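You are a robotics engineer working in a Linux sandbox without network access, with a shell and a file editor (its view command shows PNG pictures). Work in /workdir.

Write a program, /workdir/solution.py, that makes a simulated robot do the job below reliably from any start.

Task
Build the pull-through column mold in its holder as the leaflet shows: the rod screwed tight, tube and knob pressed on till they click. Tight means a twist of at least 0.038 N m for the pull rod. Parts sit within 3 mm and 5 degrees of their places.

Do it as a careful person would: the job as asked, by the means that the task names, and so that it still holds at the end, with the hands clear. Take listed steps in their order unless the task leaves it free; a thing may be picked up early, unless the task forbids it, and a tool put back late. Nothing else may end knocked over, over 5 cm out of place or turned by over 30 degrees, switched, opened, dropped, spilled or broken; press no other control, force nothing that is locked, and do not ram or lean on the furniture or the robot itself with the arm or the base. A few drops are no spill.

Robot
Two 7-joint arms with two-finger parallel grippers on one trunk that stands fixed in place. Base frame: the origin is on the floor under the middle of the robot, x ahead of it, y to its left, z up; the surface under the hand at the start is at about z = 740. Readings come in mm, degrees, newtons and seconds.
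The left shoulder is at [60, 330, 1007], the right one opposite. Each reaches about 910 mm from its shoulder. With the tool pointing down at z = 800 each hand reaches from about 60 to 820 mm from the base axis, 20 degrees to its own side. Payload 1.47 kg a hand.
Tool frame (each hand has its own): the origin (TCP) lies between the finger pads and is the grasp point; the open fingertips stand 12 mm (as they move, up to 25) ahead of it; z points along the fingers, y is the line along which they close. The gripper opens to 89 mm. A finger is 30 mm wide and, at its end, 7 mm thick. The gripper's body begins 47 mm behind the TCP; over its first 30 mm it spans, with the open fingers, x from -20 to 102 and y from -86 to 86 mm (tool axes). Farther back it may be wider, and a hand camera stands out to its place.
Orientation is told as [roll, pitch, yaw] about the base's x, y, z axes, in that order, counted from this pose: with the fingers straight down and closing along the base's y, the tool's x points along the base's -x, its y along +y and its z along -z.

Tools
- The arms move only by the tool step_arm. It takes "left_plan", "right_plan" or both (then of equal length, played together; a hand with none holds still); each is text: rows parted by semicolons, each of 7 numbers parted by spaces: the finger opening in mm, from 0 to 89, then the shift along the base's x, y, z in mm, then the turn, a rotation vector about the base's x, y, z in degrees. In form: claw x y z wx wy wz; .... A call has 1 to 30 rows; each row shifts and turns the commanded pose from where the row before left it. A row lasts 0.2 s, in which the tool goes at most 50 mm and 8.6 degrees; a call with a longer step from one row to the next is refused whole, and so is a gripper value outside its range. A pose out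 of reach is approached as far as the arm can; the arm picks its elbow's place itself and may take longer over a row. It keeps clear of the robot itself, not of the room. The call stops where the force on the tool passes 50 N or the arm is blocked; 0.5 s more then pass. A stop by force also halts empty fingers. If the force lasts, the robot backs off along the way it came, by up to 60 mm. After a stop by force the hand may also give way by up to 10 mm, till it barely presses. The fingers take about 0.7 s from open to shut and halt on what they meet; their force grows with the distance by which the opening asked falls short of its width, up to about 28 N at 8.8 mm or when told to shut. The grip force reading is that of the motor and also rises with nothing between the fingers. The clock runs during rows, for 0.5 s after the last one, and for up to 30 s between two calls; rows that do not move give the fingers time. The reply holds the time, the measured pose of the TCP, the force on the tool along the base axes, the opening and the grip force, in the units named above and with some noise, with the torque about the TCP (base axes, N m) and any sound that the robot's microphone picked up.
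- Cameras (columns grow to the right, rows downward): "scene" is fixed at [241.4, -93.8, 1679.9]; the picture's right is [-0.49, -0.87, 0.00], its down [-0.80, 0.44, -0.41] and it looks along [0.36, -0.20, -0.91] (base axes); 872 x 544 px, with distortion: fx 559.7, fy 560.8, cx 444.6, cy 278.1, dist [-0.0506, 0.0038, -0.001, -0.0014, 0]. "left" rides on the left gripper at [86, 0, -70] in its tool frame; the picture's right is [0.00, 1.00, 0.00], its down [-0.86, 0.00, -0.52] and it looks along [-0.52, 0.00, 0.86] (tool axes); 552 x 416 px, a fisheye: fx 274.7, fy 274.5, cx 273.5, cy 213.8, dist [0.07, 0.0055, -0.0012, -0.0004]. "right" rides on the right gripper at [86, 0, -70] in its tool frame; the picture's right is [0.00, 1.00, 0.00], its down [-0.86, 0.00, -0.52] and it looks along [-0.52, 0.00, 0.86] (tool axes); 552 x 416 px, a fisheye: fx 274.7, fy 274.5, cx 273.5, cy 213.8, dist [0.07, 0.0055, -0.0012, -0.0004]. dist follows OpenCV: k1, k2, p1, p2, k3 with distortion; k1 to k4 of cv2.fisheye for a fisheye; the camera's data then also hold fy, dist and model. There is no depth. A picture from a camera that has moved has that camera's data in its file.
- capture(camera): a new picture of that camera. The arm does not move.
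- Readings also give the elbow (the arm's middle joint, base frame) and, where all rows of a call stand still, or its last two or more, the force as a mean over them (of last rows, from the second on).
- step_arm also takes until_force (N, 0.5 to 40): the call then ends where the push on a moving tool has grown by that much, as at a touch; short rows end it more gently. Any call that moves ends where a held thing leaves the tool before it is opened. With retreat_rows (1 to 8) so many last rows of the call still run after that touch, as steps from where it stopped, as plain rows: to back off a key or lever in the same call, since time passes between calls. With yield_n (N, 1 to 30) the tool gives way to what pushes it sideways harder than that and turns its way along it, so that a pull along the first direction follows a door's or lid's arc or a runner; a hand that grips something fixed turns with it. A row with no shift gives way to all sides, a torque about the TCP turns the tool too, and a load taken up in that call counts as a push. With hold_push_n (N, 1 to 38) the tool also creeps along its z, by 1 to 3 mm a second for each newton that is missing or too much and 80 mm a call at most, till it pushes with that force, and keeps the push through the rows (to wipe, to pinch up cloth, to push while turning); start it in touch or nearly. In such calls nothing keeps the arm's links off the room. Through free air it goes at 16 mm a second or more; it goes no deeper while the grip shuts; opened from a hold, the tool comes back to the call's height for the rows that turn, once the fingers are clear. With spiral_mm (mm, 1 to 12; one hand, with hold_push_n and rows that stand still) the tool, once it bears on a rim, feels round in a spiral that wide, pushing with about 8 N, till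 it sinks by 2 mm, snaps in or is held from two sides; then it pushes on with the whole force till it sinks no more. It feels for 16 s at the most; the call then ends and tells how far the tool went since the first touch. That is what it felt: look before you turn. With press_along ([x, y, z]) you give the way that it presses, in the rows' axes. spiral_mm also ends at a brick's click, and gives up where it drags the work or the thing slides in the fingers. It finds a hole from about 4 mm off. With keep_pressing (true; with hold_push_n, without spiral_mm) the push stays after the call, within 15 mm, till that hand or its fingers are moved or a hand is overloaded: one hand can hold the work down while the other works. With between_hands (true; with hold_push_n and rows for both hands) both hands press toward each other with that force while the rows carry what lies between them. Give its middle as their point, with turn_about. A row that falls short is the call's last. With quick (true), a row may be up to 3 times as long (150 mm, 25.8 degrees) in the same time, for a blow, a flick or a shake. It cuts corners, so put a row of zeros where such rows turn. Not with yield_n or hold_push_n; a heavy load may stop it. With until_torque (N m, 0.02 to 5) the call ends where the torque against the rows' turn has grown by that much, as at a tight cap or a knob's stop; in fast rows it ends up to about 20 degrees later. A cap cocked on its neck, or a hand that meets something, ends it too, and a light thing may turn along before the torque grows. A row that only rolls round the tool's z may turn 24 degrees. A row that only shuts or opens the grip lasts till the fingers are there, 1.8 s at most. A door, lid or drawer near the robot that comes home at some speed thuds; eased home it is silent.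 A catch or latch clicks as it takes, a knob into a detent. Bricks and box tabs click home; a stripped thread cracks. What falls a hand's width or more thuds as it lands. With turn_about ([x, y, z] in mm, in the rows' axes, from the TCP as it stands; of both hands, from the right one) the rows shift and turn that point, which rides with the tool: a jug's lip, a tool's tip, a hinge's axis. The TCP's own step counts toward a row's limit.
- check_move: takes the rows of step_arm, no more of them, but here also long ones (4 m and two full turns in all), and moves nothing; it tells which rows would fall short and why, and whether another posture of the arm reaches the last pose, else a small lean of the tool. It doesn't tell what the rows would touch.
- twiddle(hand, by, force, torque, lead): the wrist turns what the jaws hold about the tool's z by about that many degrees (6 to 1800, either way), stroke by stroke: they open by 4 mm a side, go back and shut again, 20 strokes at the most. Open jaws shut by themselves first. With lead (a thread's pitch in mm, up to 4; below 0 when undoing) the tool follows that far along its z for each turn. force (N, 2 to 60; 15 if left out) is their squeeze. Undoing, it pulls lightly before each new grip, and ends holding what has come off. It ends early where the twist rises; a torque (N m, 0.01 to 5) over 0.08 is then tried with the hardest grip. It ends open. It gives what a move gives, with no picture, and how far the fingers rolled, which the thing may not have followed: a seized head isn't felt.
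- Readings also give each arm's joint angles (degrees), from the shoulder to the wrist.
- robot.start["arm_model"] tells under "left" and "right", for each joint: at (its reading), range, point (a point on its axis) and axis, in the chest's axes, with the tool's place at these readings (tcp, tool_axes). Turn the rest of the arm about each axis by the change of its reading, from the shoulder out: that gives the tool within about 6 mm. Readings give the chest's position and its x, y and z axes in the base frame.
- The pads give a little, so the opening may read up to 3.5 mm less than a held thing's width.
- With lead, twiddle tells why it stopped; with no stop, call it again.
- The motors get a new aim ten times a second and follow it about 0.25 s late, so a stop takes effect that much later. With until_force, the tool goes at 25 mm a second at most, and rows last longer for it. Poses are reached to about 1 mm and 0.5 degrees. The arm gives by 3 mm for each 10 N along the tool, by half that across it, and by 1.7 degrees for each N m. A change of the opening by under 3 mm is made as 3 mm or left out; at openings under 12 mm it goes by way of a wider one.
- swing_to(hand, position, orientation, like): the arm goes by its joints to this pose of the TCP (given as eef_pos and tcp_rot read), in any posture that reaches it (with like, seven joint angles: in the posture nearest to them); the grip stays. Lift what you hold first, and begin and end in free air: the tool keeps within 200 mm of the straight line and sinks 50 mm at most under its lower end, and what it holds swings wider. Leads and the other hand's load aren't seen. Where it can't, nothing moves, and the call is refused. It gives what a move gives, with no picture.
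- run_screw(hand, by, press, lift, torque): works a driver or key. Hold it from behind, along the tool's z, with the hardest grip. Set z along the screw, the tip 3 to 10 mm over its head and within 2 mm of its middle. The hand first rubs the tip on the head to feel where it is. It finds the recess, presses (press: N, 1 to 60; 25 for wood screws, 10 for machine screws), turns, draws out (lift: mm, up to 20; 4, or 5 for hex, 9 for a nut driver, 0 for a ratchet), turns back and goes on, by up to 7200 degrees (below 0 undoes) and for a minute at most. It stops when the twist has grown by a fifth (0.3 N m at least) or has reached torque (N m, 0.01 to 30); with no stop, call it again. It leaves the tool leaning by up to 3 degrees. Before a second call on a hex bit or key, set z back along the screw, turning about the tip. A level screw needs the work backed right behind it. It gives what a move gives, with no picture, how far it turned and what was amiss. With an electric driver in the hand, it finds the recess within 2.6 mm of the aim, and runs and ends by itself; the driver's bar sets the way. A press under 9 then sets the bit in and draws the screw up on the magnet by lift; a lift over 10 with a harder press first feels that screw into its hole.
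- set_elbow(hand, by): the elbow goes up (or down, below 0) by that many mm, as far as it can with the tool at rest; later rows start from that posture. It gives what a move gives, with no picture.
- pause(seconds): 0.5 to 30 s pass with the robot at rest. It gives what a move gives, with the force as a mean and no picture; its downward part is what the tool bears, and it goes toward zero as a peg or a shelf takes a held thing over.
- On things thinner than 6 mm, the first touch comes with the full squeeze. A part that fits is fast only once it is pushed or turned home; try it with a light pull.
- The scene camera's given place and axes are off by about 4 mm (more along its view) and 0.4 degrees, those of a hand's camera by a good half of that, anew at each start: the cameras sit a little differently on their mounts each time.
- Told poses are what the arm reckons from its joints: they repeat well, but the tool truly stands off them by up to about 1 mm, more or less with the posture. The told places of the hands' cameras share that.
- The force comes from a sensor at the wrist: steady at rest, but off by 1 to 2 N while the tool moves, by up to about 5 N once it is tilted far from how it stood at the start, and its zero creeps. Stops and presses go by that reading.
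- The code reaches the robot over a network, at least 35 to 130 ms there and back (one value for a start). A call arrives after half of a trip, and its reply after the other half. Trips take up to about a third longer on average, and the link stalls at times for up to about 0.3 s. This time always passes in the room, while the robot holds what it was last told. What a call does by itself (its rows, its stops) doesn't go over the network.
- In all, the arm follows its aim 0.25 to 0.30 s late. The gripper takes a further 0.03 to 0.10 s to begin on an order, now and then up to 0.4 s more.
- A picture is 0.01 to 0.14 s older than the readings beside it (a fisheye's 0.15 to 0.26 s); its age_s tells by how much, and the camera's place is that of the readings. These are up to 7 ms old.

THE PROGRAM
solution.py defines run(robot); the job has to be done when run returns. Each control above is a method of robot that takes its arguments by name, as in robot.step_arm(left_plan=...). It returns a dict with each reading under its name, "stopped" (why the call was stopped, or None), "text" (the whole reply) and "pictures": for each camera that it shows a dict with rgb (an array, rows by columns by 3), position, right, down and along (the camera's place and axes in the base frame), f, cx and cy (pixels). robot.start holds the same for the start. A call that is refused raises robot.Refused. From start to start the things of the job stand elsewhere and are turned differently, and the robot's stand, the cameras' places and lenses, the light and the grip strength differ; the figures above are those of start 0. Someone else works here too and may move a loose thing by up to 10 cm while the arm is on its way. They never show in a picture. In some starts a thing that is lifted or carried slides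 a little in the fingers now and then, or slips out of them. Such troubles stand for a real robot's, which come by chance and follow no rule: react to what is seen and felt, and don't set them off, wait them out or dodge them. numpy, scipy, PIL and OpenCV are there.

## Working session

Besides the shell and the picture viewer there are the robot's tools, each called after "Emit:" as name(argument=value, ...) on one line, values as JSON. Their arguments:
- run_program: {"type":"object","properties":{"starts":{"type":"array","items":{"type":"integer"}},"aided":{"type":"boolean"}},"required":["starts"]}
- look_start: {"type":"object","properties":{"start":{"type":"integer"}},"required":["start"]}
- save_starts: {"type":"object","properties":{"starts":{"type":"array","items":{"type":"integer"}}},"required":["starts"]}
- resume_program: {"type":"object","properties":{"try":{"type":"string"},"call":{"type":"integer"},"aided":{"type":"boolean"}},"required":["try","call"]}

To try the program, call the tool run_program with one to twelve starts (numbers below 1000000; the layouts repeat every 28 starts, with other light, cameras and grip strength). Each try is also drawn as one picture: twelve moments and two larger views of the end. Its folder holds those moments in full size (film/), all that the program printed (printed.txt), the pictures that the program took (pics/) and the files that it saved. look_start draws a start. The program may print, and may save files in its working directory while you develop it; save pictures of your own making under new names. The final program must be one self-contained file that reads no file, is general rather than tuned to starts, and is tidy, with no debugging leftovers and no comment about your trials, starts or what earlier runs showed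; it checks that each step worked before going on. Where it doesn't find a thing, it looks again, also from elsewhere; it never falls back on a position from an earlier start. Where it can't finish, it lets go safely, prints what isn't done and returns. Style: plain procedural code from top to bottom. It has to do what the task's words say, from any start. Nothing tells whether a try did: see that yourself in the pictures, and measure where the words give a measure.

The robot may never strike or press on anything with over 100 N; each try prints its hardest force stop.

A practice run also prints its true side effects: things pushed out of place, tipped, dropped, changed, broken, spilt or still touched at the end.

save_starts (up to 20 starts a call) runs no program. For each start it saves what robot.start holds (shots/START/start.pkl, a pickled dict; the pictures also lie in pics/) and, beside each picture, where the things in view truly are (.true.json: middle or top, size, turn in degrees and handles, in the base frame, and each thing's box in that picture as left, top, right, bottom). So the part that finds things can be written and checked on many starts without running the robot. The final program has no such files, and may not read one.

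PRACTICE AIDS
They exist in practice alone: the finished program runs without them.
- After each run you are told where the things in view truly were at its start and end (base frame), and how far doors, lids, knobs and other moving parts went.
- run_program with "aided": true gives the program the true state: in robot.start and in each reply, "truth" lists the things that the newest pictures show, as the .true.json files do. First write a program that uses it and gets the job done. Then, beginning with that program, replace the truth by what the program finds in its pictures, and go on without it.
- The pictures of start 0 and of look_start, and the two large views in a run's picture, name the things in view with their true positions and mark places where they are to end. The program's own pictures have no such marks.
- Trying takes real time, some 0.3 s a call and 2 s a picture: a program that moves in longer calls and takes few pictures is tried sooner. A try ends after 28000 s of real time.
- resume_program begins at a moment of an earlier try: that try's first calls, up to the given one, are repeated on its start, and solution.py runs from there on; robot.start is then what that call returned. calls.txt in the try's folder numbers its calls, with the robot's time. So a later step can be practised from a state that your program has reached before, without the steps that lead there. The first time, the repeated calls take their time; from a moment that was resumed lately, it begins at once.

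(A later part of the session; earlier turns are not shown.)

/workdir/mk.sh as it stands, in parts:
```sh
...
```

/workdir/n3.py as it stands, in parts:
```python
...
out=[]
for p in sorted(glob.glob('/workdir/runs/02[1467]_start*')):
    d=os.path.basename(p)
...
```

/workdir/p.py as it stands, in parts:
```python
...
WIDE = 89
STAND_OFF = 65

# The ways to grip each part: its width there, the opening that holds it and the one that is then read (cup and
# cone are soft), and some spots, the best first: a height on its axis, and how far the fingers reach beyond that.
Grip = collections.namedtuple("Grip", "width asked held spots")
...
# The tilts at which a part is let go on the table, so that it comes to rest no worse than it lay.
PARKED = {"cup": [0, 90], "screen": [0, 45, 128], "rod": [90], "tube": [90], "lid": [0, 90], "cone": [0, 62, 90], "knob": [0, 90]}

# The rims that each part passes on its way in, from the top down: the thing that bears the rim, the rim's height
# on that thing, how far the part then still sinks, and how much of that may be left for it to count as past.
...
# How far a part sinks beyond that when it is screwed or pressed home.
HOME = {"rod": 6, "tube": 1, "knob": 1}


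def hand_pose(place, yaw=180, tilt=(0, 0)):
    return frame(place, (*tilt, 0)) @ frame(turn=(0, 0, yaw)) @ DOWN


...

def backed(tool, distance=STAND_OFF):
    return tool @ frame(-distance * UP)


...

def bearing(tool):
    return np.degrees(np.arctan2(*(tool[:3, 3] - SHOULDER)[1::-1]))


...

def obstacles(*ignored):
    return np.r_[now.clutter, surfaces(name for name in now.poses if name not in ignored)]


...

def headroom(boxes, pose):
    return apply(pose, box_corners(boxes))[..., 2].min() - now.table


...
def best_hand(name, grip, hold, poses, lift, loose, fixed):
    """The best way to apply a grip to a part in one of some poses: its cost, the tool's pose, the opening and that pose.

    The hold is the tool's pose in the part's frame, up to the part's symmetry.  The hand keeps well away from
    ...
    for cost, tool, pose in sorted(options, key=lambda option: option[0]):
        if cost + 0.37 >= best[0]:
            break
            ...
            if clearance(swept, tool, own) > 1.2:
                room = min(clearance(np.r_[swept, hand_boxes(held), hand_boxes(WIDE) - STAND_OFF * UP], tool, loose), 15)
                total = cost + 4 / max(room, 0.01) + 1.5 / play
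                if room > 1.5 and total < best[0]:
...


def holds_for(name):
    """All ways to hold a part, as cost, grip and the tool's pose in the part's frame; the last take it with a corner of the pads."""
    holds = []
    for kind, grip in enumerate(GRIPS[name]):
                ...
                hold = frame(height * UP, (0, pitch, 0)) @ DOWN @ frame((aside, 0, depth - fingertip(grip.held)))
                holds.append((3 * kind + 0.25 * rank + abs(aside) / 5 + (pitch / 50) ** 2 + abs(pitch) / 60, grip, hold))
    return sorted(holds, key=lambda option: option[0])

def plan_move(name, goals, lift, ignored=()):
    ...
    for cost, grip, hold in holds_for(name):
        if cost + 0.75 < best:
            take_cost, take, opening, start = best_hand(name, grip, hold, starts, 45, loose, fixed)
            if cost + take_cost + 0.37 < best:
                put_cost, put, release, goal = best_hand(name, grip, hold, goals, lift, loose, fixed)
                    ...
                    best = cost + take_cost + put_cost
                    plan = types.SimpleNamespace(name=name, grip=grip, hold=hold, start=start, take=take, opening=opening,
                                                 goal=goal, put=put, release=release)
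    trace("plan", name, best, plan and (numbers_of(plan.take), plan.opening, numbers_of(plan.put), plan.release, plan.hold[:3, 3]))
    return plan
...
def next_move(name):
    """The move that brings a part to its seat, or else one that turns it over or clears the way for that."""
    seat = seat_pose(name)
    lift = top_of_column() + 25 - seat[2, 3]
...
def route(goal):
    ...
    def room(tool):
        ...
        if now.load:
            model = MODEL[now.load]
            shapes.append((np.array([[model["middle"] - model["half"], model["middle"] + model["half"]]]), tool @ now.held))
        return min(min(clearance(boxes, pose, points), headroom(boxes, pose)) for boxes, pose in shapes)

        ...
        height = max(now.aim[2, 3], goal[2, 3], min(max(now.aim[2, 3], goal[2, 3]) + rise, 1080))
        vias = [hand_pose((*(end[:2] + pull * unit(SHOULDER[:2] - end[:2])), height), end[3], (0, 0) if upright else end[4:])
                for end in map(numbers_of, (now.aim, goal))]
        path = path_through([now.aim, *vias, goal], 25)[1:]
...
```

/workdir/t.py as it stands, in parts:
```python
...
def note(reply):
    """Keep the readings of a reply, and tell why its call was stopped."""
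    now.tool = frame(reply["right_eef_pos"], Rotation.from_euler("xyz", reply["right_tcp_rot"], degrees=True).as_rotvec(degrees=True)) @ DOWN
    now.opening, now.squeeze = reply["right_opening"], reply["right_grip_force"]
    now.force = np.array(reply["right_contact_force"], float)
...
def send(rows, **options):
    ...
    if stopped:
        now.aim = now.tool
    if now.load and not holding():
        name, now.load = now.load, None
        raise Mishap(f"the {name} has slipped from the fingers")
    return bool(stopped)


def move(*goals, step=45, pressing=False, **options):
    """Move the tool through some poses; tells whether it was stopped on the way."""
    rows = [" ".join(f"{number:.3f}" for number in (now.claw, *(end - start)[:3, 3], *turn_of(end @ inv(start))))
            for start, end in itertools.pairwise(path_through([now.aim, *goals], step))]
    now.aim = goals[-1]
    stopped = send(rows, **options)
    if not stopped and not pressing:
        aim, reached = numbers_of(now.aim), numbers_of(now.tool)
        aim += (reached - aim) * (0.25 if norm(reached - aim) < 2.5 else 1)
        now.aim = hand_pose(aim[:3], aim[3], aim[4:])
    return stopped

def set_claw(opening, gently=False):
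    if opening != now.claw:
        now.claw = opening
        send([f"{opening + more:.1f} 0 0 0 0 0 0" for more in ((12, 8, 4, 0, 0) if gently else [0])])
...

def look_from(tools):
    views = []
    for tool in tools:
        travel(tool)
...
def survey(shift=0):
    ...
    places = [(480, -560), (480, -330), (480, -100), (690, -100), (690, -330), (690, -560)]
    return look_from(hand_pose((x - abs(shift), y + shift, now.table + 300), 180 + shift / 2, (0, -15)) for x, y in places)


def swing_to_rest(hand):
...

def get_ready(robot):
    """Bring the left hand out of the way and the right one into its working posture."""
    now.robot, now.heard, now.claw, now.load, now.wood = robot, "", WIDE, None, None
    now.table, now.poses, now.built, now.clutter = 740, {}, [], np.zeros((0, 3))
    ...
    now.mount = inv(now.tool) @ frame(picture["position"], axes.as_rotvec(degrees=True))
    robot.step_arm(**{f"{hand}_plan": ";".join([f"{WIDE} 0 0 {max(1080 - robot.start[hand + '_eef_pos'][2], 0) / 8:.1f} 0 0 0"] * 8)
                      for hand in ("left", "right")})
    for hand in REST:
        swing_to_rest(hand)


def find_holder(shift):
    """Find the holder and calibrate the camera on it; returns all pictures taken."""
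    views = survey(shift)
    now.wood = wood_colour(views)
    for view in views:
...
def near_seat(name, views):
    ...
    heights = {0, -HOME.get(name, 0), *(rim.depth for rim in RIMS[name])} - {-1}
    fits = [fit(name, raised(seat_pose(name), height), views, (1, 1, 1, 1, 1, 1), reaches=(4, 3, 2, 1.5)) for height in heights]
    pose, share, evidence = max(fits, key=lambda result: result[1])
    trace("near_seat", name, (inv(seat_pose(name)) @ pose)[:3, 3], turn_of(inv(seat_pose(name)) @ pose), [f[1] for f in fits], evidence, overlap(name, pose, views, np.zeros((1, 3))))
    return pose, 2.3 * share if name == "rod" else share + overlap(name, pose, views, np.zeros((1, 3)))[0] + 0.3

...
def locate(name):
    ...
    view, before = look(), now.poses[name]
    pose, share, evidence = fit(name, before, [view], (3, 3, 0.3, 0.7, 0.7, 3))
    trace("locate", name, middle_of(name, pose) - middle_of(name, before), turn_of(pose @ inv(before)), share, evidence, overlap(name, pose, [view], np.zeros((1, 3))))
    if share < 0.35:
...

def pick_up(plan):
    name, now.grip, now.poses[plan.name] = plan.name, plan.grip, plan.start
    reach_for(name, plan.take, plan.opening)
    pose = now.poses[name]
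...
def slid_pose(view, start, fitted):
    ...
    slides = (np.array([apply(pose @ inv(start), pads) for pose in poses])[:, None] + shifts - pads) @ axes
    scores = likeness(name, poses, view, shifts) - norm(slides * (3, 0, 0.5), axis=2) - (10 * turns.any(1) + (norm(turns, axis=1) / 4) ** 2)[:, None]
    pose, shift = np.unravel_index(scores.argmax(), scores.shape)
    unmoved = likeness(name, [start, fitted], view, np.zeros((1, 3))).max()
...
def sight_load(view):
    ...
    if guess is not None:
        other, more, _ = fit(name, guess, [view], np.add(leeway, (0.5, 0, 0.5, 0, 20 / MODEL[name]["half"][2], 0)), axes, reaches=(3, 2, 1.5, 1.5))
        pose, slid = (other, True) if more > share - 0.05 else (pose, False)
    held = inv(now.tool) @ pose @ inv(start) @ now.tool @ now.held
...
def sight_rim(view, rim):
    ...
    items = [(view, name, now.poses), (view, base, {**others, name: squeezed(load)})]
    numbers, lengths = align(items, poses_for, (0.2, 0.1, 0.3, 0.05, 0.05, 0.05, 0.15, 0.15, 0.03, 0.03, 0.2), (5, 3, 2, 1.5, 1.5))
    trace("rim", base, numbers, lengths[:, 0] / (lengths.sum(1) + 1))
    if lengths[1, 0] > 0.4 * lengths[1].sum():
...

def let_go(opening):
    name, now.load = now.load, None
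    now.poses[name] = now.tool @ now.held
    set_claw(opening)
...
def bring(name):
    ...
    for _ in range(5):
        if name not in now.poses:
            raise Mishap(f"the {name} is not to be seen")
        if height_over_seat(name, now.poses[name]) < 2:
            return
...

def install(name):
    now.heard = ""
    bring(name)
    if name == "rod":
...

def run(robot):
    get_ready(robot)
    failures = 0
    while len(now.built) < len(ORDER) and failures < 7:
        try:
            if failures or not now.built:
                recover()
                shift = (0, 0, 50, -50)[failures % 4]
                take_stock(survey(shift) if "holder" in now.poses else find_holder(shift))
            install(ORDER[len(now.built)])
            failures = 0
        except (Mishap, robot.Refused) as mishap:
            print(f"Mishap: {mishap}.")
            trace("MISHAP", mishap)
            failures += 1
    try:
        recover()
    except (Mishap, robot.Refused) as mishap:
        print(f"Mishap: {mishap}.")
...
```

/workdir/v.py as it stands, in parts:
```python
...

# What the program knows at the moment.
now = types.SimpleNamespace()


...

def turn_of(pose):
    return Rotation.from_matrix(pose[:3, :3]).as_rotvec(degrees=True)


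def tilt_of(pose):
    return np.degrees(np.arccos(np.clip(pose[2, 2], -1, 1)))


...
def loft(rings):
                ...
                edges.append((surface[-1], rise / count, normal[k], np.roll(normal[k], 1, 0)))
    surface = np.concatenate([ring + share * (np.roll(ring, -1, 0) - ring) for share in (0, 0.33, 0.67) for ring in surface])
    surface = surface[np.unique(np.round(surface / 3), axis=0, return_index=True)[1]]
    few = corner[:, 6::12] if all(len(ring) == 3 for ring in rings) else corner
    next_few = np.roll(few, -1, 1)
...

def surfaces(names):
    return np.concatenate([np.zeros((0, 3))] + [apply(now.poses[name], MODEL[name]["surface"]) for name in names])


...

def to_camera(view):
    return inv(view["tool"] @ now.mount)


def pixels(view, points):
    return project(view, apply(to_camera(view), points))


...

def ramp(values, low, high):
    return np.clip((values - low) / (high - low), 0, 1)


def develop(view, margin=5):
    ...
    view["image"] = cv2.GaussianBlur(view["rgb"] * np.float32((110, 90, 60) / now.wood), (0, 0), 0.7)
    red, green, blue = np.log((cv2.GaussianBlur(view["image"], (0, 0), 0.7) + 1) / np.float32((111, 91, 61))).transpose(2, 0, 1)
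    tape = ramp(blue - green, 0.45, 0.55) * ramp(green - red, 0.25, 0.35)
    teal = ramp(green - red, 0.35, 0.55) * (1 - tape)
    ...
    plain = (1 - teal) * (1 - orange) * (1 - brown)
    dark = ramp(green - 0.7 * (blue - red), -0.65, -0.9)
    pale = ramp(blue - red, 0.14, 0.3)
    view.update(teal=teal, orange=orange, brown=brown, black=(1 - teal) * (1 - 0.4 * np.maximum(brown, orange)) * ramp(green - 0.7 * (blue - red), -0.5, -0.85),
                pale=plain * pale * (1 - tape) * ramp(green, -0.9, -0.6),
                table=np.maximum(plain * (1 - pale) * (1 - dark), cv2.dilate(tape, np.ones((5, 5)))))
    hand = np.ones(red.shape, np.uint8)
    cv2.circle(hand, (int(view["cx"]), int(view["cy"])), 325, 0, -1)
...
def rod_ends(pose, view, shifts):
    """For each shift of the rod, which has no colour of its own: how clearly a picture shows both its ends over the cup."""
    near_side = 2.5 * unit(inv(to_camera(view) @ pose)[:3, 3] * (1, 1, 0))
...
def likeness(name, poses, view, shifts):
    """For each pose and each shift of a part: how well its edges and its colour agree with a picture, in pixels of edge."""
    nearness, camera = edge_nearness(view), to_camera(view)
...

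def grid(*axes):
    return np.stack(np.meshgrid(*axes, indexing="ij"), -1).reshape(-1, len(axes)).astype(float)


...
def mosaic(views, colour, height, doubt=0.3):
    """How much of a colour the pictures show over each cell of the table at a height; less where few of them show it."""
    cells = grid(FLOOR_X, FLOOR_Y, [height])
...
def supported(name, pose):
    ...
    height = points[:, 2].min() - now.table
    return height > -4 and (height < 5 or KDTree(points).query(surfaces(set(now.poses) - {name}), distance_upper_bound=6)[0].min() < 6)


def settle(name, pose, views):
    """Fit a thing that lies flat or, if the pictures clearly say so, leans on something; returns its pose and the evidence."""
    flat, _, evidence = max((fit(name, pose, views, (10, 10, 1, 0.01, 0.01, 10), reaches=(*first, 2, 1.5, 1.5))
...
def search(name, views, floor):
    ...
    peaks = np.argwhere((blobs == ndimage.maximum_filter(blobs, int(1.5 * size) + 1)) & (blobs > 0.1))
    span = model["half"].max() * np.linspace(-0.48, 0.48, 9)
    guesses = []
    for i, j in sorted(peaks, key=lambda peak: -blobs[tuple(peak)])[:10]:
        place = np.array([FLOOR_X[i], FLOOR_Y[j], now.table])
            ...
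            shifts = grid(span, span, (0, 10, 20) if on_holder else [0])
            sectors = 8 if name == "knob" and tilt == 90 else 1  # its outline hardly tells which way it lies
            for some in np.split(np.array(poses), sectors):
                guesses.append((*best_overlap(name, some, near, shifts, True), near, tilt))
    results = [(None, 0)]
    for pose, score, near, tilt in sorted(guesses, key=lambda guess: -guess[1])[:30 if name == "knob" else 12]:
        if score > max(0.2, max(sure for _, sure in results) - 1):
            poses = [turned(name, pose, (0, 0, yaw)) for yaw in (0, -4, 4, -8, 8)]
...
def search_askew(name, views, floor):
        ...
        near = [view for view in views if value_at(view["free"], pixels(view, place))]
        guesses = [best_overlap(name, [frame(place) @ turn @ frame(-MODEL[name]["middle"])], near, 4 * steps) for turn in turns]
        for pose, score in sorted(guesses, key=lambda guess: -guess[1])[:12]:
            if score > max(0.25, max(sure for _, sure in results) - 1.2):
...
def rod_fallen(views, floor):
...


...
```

```bash
cd /workdir && cat > ed.py <<'EOF'
def edit(f, *pairs):
    s = open(f).read()
    for a, b in zip(pairs[::2], pairs[1::2]):
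        assert s.count(a) == 1, (s.count(a), a)
        s = s.replace(a, b)
    open(f, 'w').write(s)
EOF
cat > w/ed1.py <<'EOF'
import sys; sys.path.insert(0, '/workdir')
from ed import edit
edit('v.py',
'''def tilt_of(pose):
    return''', '''def tilt_of(pose):
    """The angle between a pose's z axis and the vertical."""
    return''',
'''def turn_of(pose):
    return''', '''def turn_of(pose):
    """A pose's rotation vector."""
    return''',
'''    surface = np.concatenate([ring + share * (np.roll(ring, -1, 0) - ring) for share in (0, 0.33, 0.67) for ring in surface])
''', '''    surface = np.concatenate([ring + share * (np.roll(ring, -1, 0) - ring)
                              for share in (0, 0.33, 0.67) for ring in surface])
''',
'''def surfaces(names):
''', '''def surfaces(names):
    """Points all over some known things."""
''',
'''def to_camera(view):
''', '''def to_camera(view):
    """The change from the base frame to that of the camera which took a picture."""
''',
'''def pixels(view, points):
''', '''def pixels(view, points):
    """Where points in the base frame lie in a picture."""
''',
'''def ramp(values, low, high):
''', '''def ramp(values, low, high):
    """A soft threshold: 0 at low, 1 at high."""
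''',
'''    red, green, blue = np.log((cv2.GaussianBlur(view["image"], (0, 0), 0.7) + 1) / np.float32((111, 91, 61))).transpose(2, 0, 1)
''', '''    smooth = cv2.GaussianBlur(view["image"], (0, 0), 0.7)
    red, green, blue = np.log((smooth + 1) / np.float32((111, 91, 61))).transpose(2, 0, 1)
''',
'''    dark = ramp(green - 0.7 * (blue - red), -0.65, -0.9)
    pale = ramp(blue - red, 0.14, 0.3)
    view.update(teal=teal, orange=orange, brown=brown, black=(1 - teal) * (1 - 0.4 * np.maximum(brown, orange)) * ramp(green - 0.7 * (blue - red), -0.5, -0.85),
                pale=plain * pale * (1 - tape) * ramp(green, -0.9, -0.6),
                table=np.maximum(plain * (1 - pale) * (1 - dark), cv2.dilate(tape, np.ones((5, 5)))))
''', '''    light = green - 0.7 * (blue - red)
    pale = ramp(blue - red, 0.14, 0.3)
    view.update(teal=teal, orange=orange, brown=brown,
                black=(1 - teal) * (1 - 0.4 * np.maximum(brown, orange)) * ramp(light, -0.5, -0.85),
                pale=plain * pale * (1 - tape) * ramp(green, -0.9, -0.6),
                table=np.maximum(plain * (1 - pale) * ramp(light, -0.9, -0.65), cv2.dilate(tape, np.ones((5, 5)))))
''',
'''    """For each shift of the rod, which has no colour of its own: how clearly a picture shows both its ends over the cup."""''',
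'''    """For each shift of the rod, which has no colour of its own: how clearly a picture shows its ends over the cup."""''',
'''    """For each pose and each shift of a part: how well its edges and its colour agree with a picture, in pixels of edge."""''',
'''    """For each pose and shift of a part: how well its edges and colour agree with a picture, in pixels of edge."""''',
'''def grid(*axes):
''', '''def grid(*axes):
    """All combinations of some values, as rows."""
''',
'''    """How much of a colour the pictures show over each cell of the table at a height; less where few of them show it."""''',
'''    """How much of a colour the pictures show at a height over each cell of the table; less where few show it."""''',
'''    return height > -4 and (height < 5 or KDTree(points).query(surfaces(set(now.poses) - {name}), distance_upper_bound=6)[0].min() < 6)
''', '''    gaps, _ = KDTree(points).query(surfaces(set(now.poses) - {name}), distance_upper_bound=6)
    return height > -4 and (height < 5 or (gaps < 6).any())
''',
'''    """Fit a thing that lies flat or, if the pictures clearly say so, leans on something; returns its pose and the evidence."""''',
'''    """Fit a thing that lies flat or, if the pictures clearly say so, leans; returns its pose and the evidence."""''',
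'''            sectors = 8 if name == "knob" and tilt == 90 else 1  # its outline hardly tells which way it lies
            for some in np.split(np.array(poses), sectors):
                guesses.append((*best_overlap(name, some, near, shifts, True), near, tilt))
    results = [(None, 0)]
    for pose, score, near, tilt in sorted(guesses, key=lambda guess: -guess[1])[:30 if name == "knob" else 12]:
''', '''            for some in np.split(np.array(poses), sectors if tilt % 180 else 1):
                guesses.append((*best_overlap(name, some, near, shifts, True), near, tilt))
    results = [(None, 0)]
    for pose, score, near, tilt in sorted(guesses, key=lambda guess: -guess[1])[:10 + 2 * sectors]:
''',
'''    span = model["half"].max() * np.linspace(-0.48, 0.48, 9)
''', '''    span = model["half"].max() * np.linspace(-0.48, 0.48, 9)
    sectors = 8 if name == "knob" else 1  # the knob's outline hardly tells which way it lies
''',
'''        guesses = [best_overlap(name, [frame(place) @ turn @ frame(-MODEL[name]["middle"])], near, 4 * steps) for turn in turns]
''', '''        poses = [frame(place) @ turn @ frame(-MODEL[name]["middle"]) for turn in turns]
        guesses = [best_overlap(name, [pose], near, 4 * steps) for pose in poses]
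''',
'''                    pose, score = best_overlap(name, [turned(name, pose, step * turn) for turn in steps], near, step / 3 * steps)
''', '''                    poses = [turned(name, pose, step * turn) for turn in steps]
                    pose, score = best_overlap(name, poses, near, step / 3 * steps)
''',
'''    """The pose of a fallen rod, from a line in space on which all pictures show something thin, and how sure that is."""''',
'''    """The pose of a fallen rod, from a line on which all pictures show something thin, and how sure that is."""''',
'''            pose, share, evidence = fit("rod", pose, views, (4, 4, 6, 3, 3, 0.01), pose,''', '''            pose, share, _ = fit("rod", pose, views, (4, 4, 6, 3, 3, 0.01), pose,''',
'''tilt_of(pose), share, evidence)''', '''tilt_of(pose), share, _)''',
'''    return KDTree(surfaces(names)[:, :2]).query(grid(FLOOR_X, FLOOR_Y), distance_upper_bound=6)[0].reshape(FLOOR_SHAPE) < 6
''', '''    gaps, _ = KDTree(surfaces(names)[:, :2]).query(grid(FLOOR_X, FLOOR_Y), distance_upper_bound=6)
    return gaps.reshape(FLOOR_SHAPE) < 6
''',
'''    covered = ndimage.binary_erosion(table, iterations=3) & ~footprints(now.poses) & (mosaic(views, "strange", now.table) > 0)
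    height = np.where(covered, levels[-1], 0).ravel()
''', '''    unknown = ndimage.binary_erosion(table, iterations=3) & ~footprints(now.poses)
    height = np.where(unknown & (mosaic(views, "strange", now.table) > 0), levels[-1], 0).ravel()
''',
'''# What the program knows at the moment.
now = types.SimpleNamespace()
''', '''# What the program knows at the moment:
#   tool, opening, squeeze, force, heard  the right hand's readings     aim, claw  what it was last told
#   load, grip, held, taken               the part in it, the grip, its pose in the tool's frame, where it was taken
#   poses, built                          the things that were found, and those that are done
#   table, wood, clutter, open_floor      the table's height and colour, what else stands on it, where it is bare
#   mount                                 the camera's pose in the tool's frame
now = types.SimpleNamespace()
''')
edit('p.py',
'''PARKED = {"cup": [0, 90], "screen": [0, 45, 128], "rod": [90], "tube": [90], "lid": [0, 90], "cone": [0, 62, 90], "knob": [0, 90]}
''', '''PARKED = {"cup": [0, 90], "screen": [0, 45, 128], "rod": [90], "tube": [90], "lid": [0, 90], "cone": [0, 62, 90],
          "knob": [0, 90]}
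''',
'''def hand_pose(place, yaw=180, tilt=(0, 0)):
''', '''def hand_pose(place, yaw=180, tilt=(0, 0)):
    """The tool's pose with the fingers down, turned by a yaw and then tilted about the base's x and y."""
''',
'''def backed(tool, distance=STAND_OFF):
''', '''def backed(tool, distance=STAND_OFF):
    """A tool pose drawn back along the fingers."""
''',
'''def bearing(tool):
''', '''def bearing(tool):
    """The direction in which a tool pose lies from the right shoulder."""
''',
'''def obstacles(*ignored):
''', '''def obstacles(*ignored):
    """Points on everything that stands on the table, but for some things."""
''',
'''def headroom(boxes, pose):
''', '''def headroom(boxes, pose):
    """How high boxes in a pose's frame stay over the table."""
''',
'''    """The best way to apply a grip to a part in one of some poses: its cost, the tool's pose, the opening and that pose.
''', '''    """The best way to apply a grip to a part in one of some poses: cost, tool pose, opening and the part's pose.
''',
'''                room = min(clearance(np.r_[swept, hand_boxes(held), hand_boxes(WIDE) - STAND_OFF * UP], tool, loose), 15)
''', '''                hand = np.r_[swept, hand_boxes(held), hand_boxes(WIDE) - STAND_OFF * UP]
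                room = min(clearance(hand, tool, loose), 15)
''',
'''    """All ways to hold a part, as cost, grip and the tool's pose in the part's frame; the last take it with a corner of the pads."""
''', '''    """All ways to hold a part, the best first: cost, grip and the tool's pose in the part's frame.

    Those with the part aside take it with a corner of the pads.
    """
''',
'''                holds.append((3 * kind + 0.25 * rank + abs(aside) / 5 + (pitch / 50) ** 2 + abs(pitch) / 60, grip, hold))
''', '''                cost = 3 * kind + 0.25 * rank + abs(aside) / 5 + (pitch / 50) ** 2 + abs(pitch) / 60
                holds.append((cost, grip, hold))
''',
'''                    plan = types.SimpleNamespace(name=name, grip=grip, hold=hold, start=start, take=take, opening=opening,
                                                 goal=goal, put=put, release=release)
''', '''                    plan = Plan(name, grip, hold, start, take, opening, goal, put, release)
''',
'''HOME = {"rod": 6, "tube": 1, "knob": 1}
''', '''HOME = {"rod": 6, "tube": 1, "knob": 1}

# A move of a part: how it is held, and the part's pose, the tool's and the opening where it is taken and put down.
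Plan = collections.namedtuple("Plan", "name grip hold start take opening goal put release")
''',
'''    """The move that brings a part to its seat, or else one that turns it over or clears the way for that."""
''', '''    """The move that brings a part to its seat, or else one that turns it over or clears the way; and which it is."""
''',
'''            model = MODEL[now.load]
            shapes.append((np.array([[model["middle"] - model["half"], model["middle"] + model["half"]]]), tool @ now.held))
''', '''            middle, half = MODEL[now.load]["middle"], MODEL[now.load]["half"]
            shapes.append((np.array([[middle - half, middle + half]]), tool @ now.held))
''',
'''        vias = [hand_pose((*(end[:2] + pull * unit(SHOULDER[:2] - end[:2])), height), end[3], (0, 0) if upright else end[4:])
''', '''        vias = [hand_pose((*(end[:2] + pull * unit(SHOULDER[:2] - end[:2])), height), end[3], (1 - upright) * end[4:])
''',
'''        if cost + 0.37 >= best[0]:''', '''        if cost + LEAST_COST >= best[0]:''',
'''        if cost + 0.75 < best:''', '''        if cost + 2 * LEAST_COST < best:''',
'''            if cost + take_cost + 0.37 < best:''', '''            if cost + take_cost + LEAST_COST < best:''',
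'''STAND_OFF = 65
''', '''STAND_OFF = 65
# What a pose of the hand costs even with all the room it wants.
LEAST_COST = 0.37
''')
edit('t.py',
'''    now.tool = frame(reply["right_eef_pos"], Rotation.from_euler("xyz", reply["right_tcp_rot"], degrees=True).as_rotvec(degrees=True)) @ DOWN
''', '''    turn = Rotation.from_euler("xyz", reply["right_tcp_rot"], degrees=True).as_rotvec(degrees=True)
    now.tool = frame(reply["right_eef_pos"], turn) @ DOWN
''',
'''    """Move the tool through some poses; tells whether it was stopped on the way."""
''', '''    """Move the tool through some poses, and learn how far it falls short; tells whether it was stopped."""
''',
'''def set_claw(opening, gently=False):
''', '''def set_claw(opening, gently=False):
    """Open or shut the fingers, in steps if gently."""
''',
'''def look_from(tools):
''', '''def look_from(tools):
    """A picture from each of some tool poses."""
''',
'''    return look_from(hand_pose((x - abs(shift), y + shift, now.table + 300), 180 + shift / 2, (0, -15)) for x, y in places)
''', '''    return look_from(hand_pose((x - abs(shift), y + shift, now.table + 300), 180 + shift / 2, (0, -15))
                     for x, y in places)
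''',
'''def get_ready(robot):
    """Bring the left hand out of the way and the right one into its working posture."""
''', '''def get_ready(robot):
    """Start knowing nothing but the robot's readings and about where its camera sits."""
''',
'''    robot.step_arm(**{f"{hand}_plan": ";".join([f"{WIDE} 0 0 {max(1080 - robot.start[hand + '_eef_pos'][2], 0) / 8:.1f} 0 0 0"] * 8)
                      for hand in ("left", "right")})
    for hand in REST:
        swing_to_rest(hand)


def find_holder(shift):
    """Find the holder and calibrate the camera on it; returns all pictures taken."""
    views = survey(shift)
''', '''    now.aim = now.tool


def spread_arms():
    """Raise both hands, then bring the left one out of the way and the right one into its working posture."""
    reply = now.robot.pause(seconds=0.5)
    rises = {hand: max(REST["right"][2] - reply[f"{hand}_eef_pos"][2], 0) for hand in REST}
    now.robot.step_arm(**{f"{hand}_plan": ";".join([f"{WIDE} 0 0 {rises[hand] / 8:.1f} 0 0 0"] * 8) for hand in REST})
    for hand in REST:
        swing_to_rest(hand)


def find_holder(shift):
    """Find the holder and calibrate the camera on it; returns all pictures taken."""
    spread_arms()
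    views = survey(shift)
''',
'''    fits = [fit(name, raised(seat_pose(name), height), views, (1, 1, 1, 1, 1, 1), reaches=(4, 3, 2, 1.5)) for height in heights]
    pose, share, evidence = max(fits, key=lambda result: result[1])
''', '''    fits = [fit(name, raised(seat_pose(name), height), views, (1, 1, 1, 1, 1, 1), reaches=(4, 3, 2, 1.5))
            for height in heights]
    pose, share, _ = max(fits, key=lambda result: result[1])
''',
'''[f[1] for f in fits], evidence,''', '''[f[1] for f in fits], _,''',
'''    pose, share, evidence = fit(name, before, [view], (3, 3, 0.3, 0.7, 0.7, 3))''', '''    pose, share, _ = fit(name, before, [view], (3, 3, 0.3, 0.7, 0.7, 3))''',
'''turn_of(pose @ inv(before)), share, evidence,''', '''turn_of(pose @ inv(before)), share, _,''',
'''def pick_up(plan):
''', '''def pick_up(plan):
    """Grip a part as planned and lift it."""
''',
'''    scores = likeness(name, poses, view, shifts) - norm(slides * (3, 0, 0.5), axis=2) - (10 * turns.any(1) + (norm(turns, axis=1) / 4) ** 2)[:, None]
''', '''    doubt = norm(slides * (3, 0, 0.5), axis=2) + (10 * turns.any(1) + (norm(turns, axis=1) / 4) ** 2)[:, None]
    scores = likeness(name, poses, view, shifts) - doubt
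''',
'''        other, more, _ = fit(name, guess, [view], np.add(leeway, (0.5, 0, 0.5, 0, 20 / MODEL[name]["half"][2], 0)), axes, reaches=(3, 2, 1.5, 1.5))
''', '''        leeway = np.add(leeway, (0.5, 0, 0.5, 0, 20 / MODEL[name]["half"][2], 0))
        other, more, _ = fit(name, guess, [view], leeway, axes, reaches=(3, 2, 1.5, 1.5))
''',
'''    numbers, lengths = align(items, poses_for, (0.2, 0.1, 0.3, 0.05, 0.05, 0.05, 0.15, 0.15, 0.03, 0.03, 0.2), (5, 3, 2, 1.5, 1.5))
''', '''    leeway = (0.2, 0.1, 0.3, 0.05, 0.05, 0.05, 0.15, 0.15, 0.03, 0.03, 0.2)
    numbers, lengths = align(items, poses_for, leeway, (5, 3, 2, 1.5, 1.5))
''',
'''def let_go(opening):
''', '''def let_go(opening):
    """Open the fingers and draw them back."""
''',
'''        if name not in now.poses:
            raise Mishap(f"the {name} is not to be seen")
''', '''        if name not in now.poses or name != ORDER[len(now.built)]:
            raise Mishap(f"the {name} or its seat is not to be seen")
''',
'''def install(name):
''', '''def install(name):
    """One step of the leaflet."""
''',
'''def run(robot):
    get_ready(robot)
    failures = 0
    while len(now.built) < len(ORDER) and failures < 7:
        try:
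            if failures or not now.built:
                recover()
                shift = (0, 0, 50, -50)[failures % 4]
                take_stock(survey(shift) if "holder" in now.poses else find_holder(shift))
            install(ORDER[len(now.built)])
            failures = 0
        except (Mishap, robot.Refused) as mishap:
            print(f"Mishap: {mishap}.")
            trace("MISHAP", mishap)
            failures += 1
''', '''def run(robot):
    """Build the mold step by step; after a mishap, look at the whole table anew and take the step up again."""
    get_ready(robot)
    attempts = [0] * len(ORDER)
    while (step := len(now.built)) < len(ORDER) and attempts[step] < 8:
        shift = (0, 0, 50, -50)[attempts[step] % 4]
        try:
            if "holder" not in now.poses:
                take_stock(find_holder(shift))
            elif attempts[step]:
                recover()
                take_stock(survey(shift))
            install(ORDER[len(now.built)])
        except (Mishap, robot.Refused) as mishap:
            print(f"Mishap: {mishap}.")
            trace("MISHAP", mishap)
        attempts[step] += 1
''')
EOF
python w/ed1.py && awk 'length>120 && !/^ *trace\(/ {print FILENAME":"FNR": "length}' v.py p.py t.py
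cat > fin.sh <<'EOF'
#!/bin/bash
cat /workdir/v.py /workdir/p.py /workdir/t.py | grep -v '^ *trace(' > /workdir/solution.py
EOF
chmod +x fin.sh; ./fin.sh; python -c "import solution"; wc solution.py; grep -n "trace" solution.py; python r5.py | cut -c1-100; python r7.py 0 5
```

```text
 1430  9219 69349 solution.py
026_start5 433 1.52 4.6s [412.02 -268.07 751.80] ((1.03 90 -8) (1.03 90 -9) (0.82 90 171) (0.81 90 1
026_start5 469 1.33 4.7s [512.08 -115.46 751.80] ((1.02 90 1) (0.84 90 -178) (0.66 0 -136) (0.62 180
030_start36 343 1.55 4.5s [721.71 -265.22 751.77] ((0.97 90 -43) (0.97 90 -43) (0.75 90 137) (0.74 9
030_start36 380 1.46 5.2s [527.31 -156.68 751.77] ((1.00 90 -179) (0.99 90 180) (0.77 90 1) (0.76 90
030_start36 611 1.55 2.4s [527.62 -156.46 751.77] ((1.06 90 175) (1.06 90 176) (0.83 90 -4) (0.83 90
030_start39 354 1.68 4.1s [664.78 -358.16 752.01] ((1.10 90 42) (1.10 90 42) (0.75 90 -137) (0.73 90
030_start39 390 1.34 5.4s [511.17 -116.00 752.01] ((1.01 90 0) (1.01 90 1) (0.89 90 179) (0.88 90 -1
030_start39 300 1.66 2.8s [733.13 -443.67 751.46] ((0.99 0 -63) (0.57 180 -137) (0.37 90 -93) (0.35 
030_start38 274 1.67 2.9s [334.26 -479.91 751.67] ((1.03 0 25) (0.53 170 3) (0.40 90 173) (0.40 90 -
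030_start34 300 1.62 1.3s [473.80 -211.20 751.19] ((1.23 0 -136) (0.74 180 167))
0 screen 1s
1 cup 0s
2 lid 0s
3 knob 1s
4 block 1s (park tube)
```

```bash
cd /workdir && ./mk.sh v.py p.py t.py dev.py && cp solution.py w/sol_031.py
```

```text
(no output)
```

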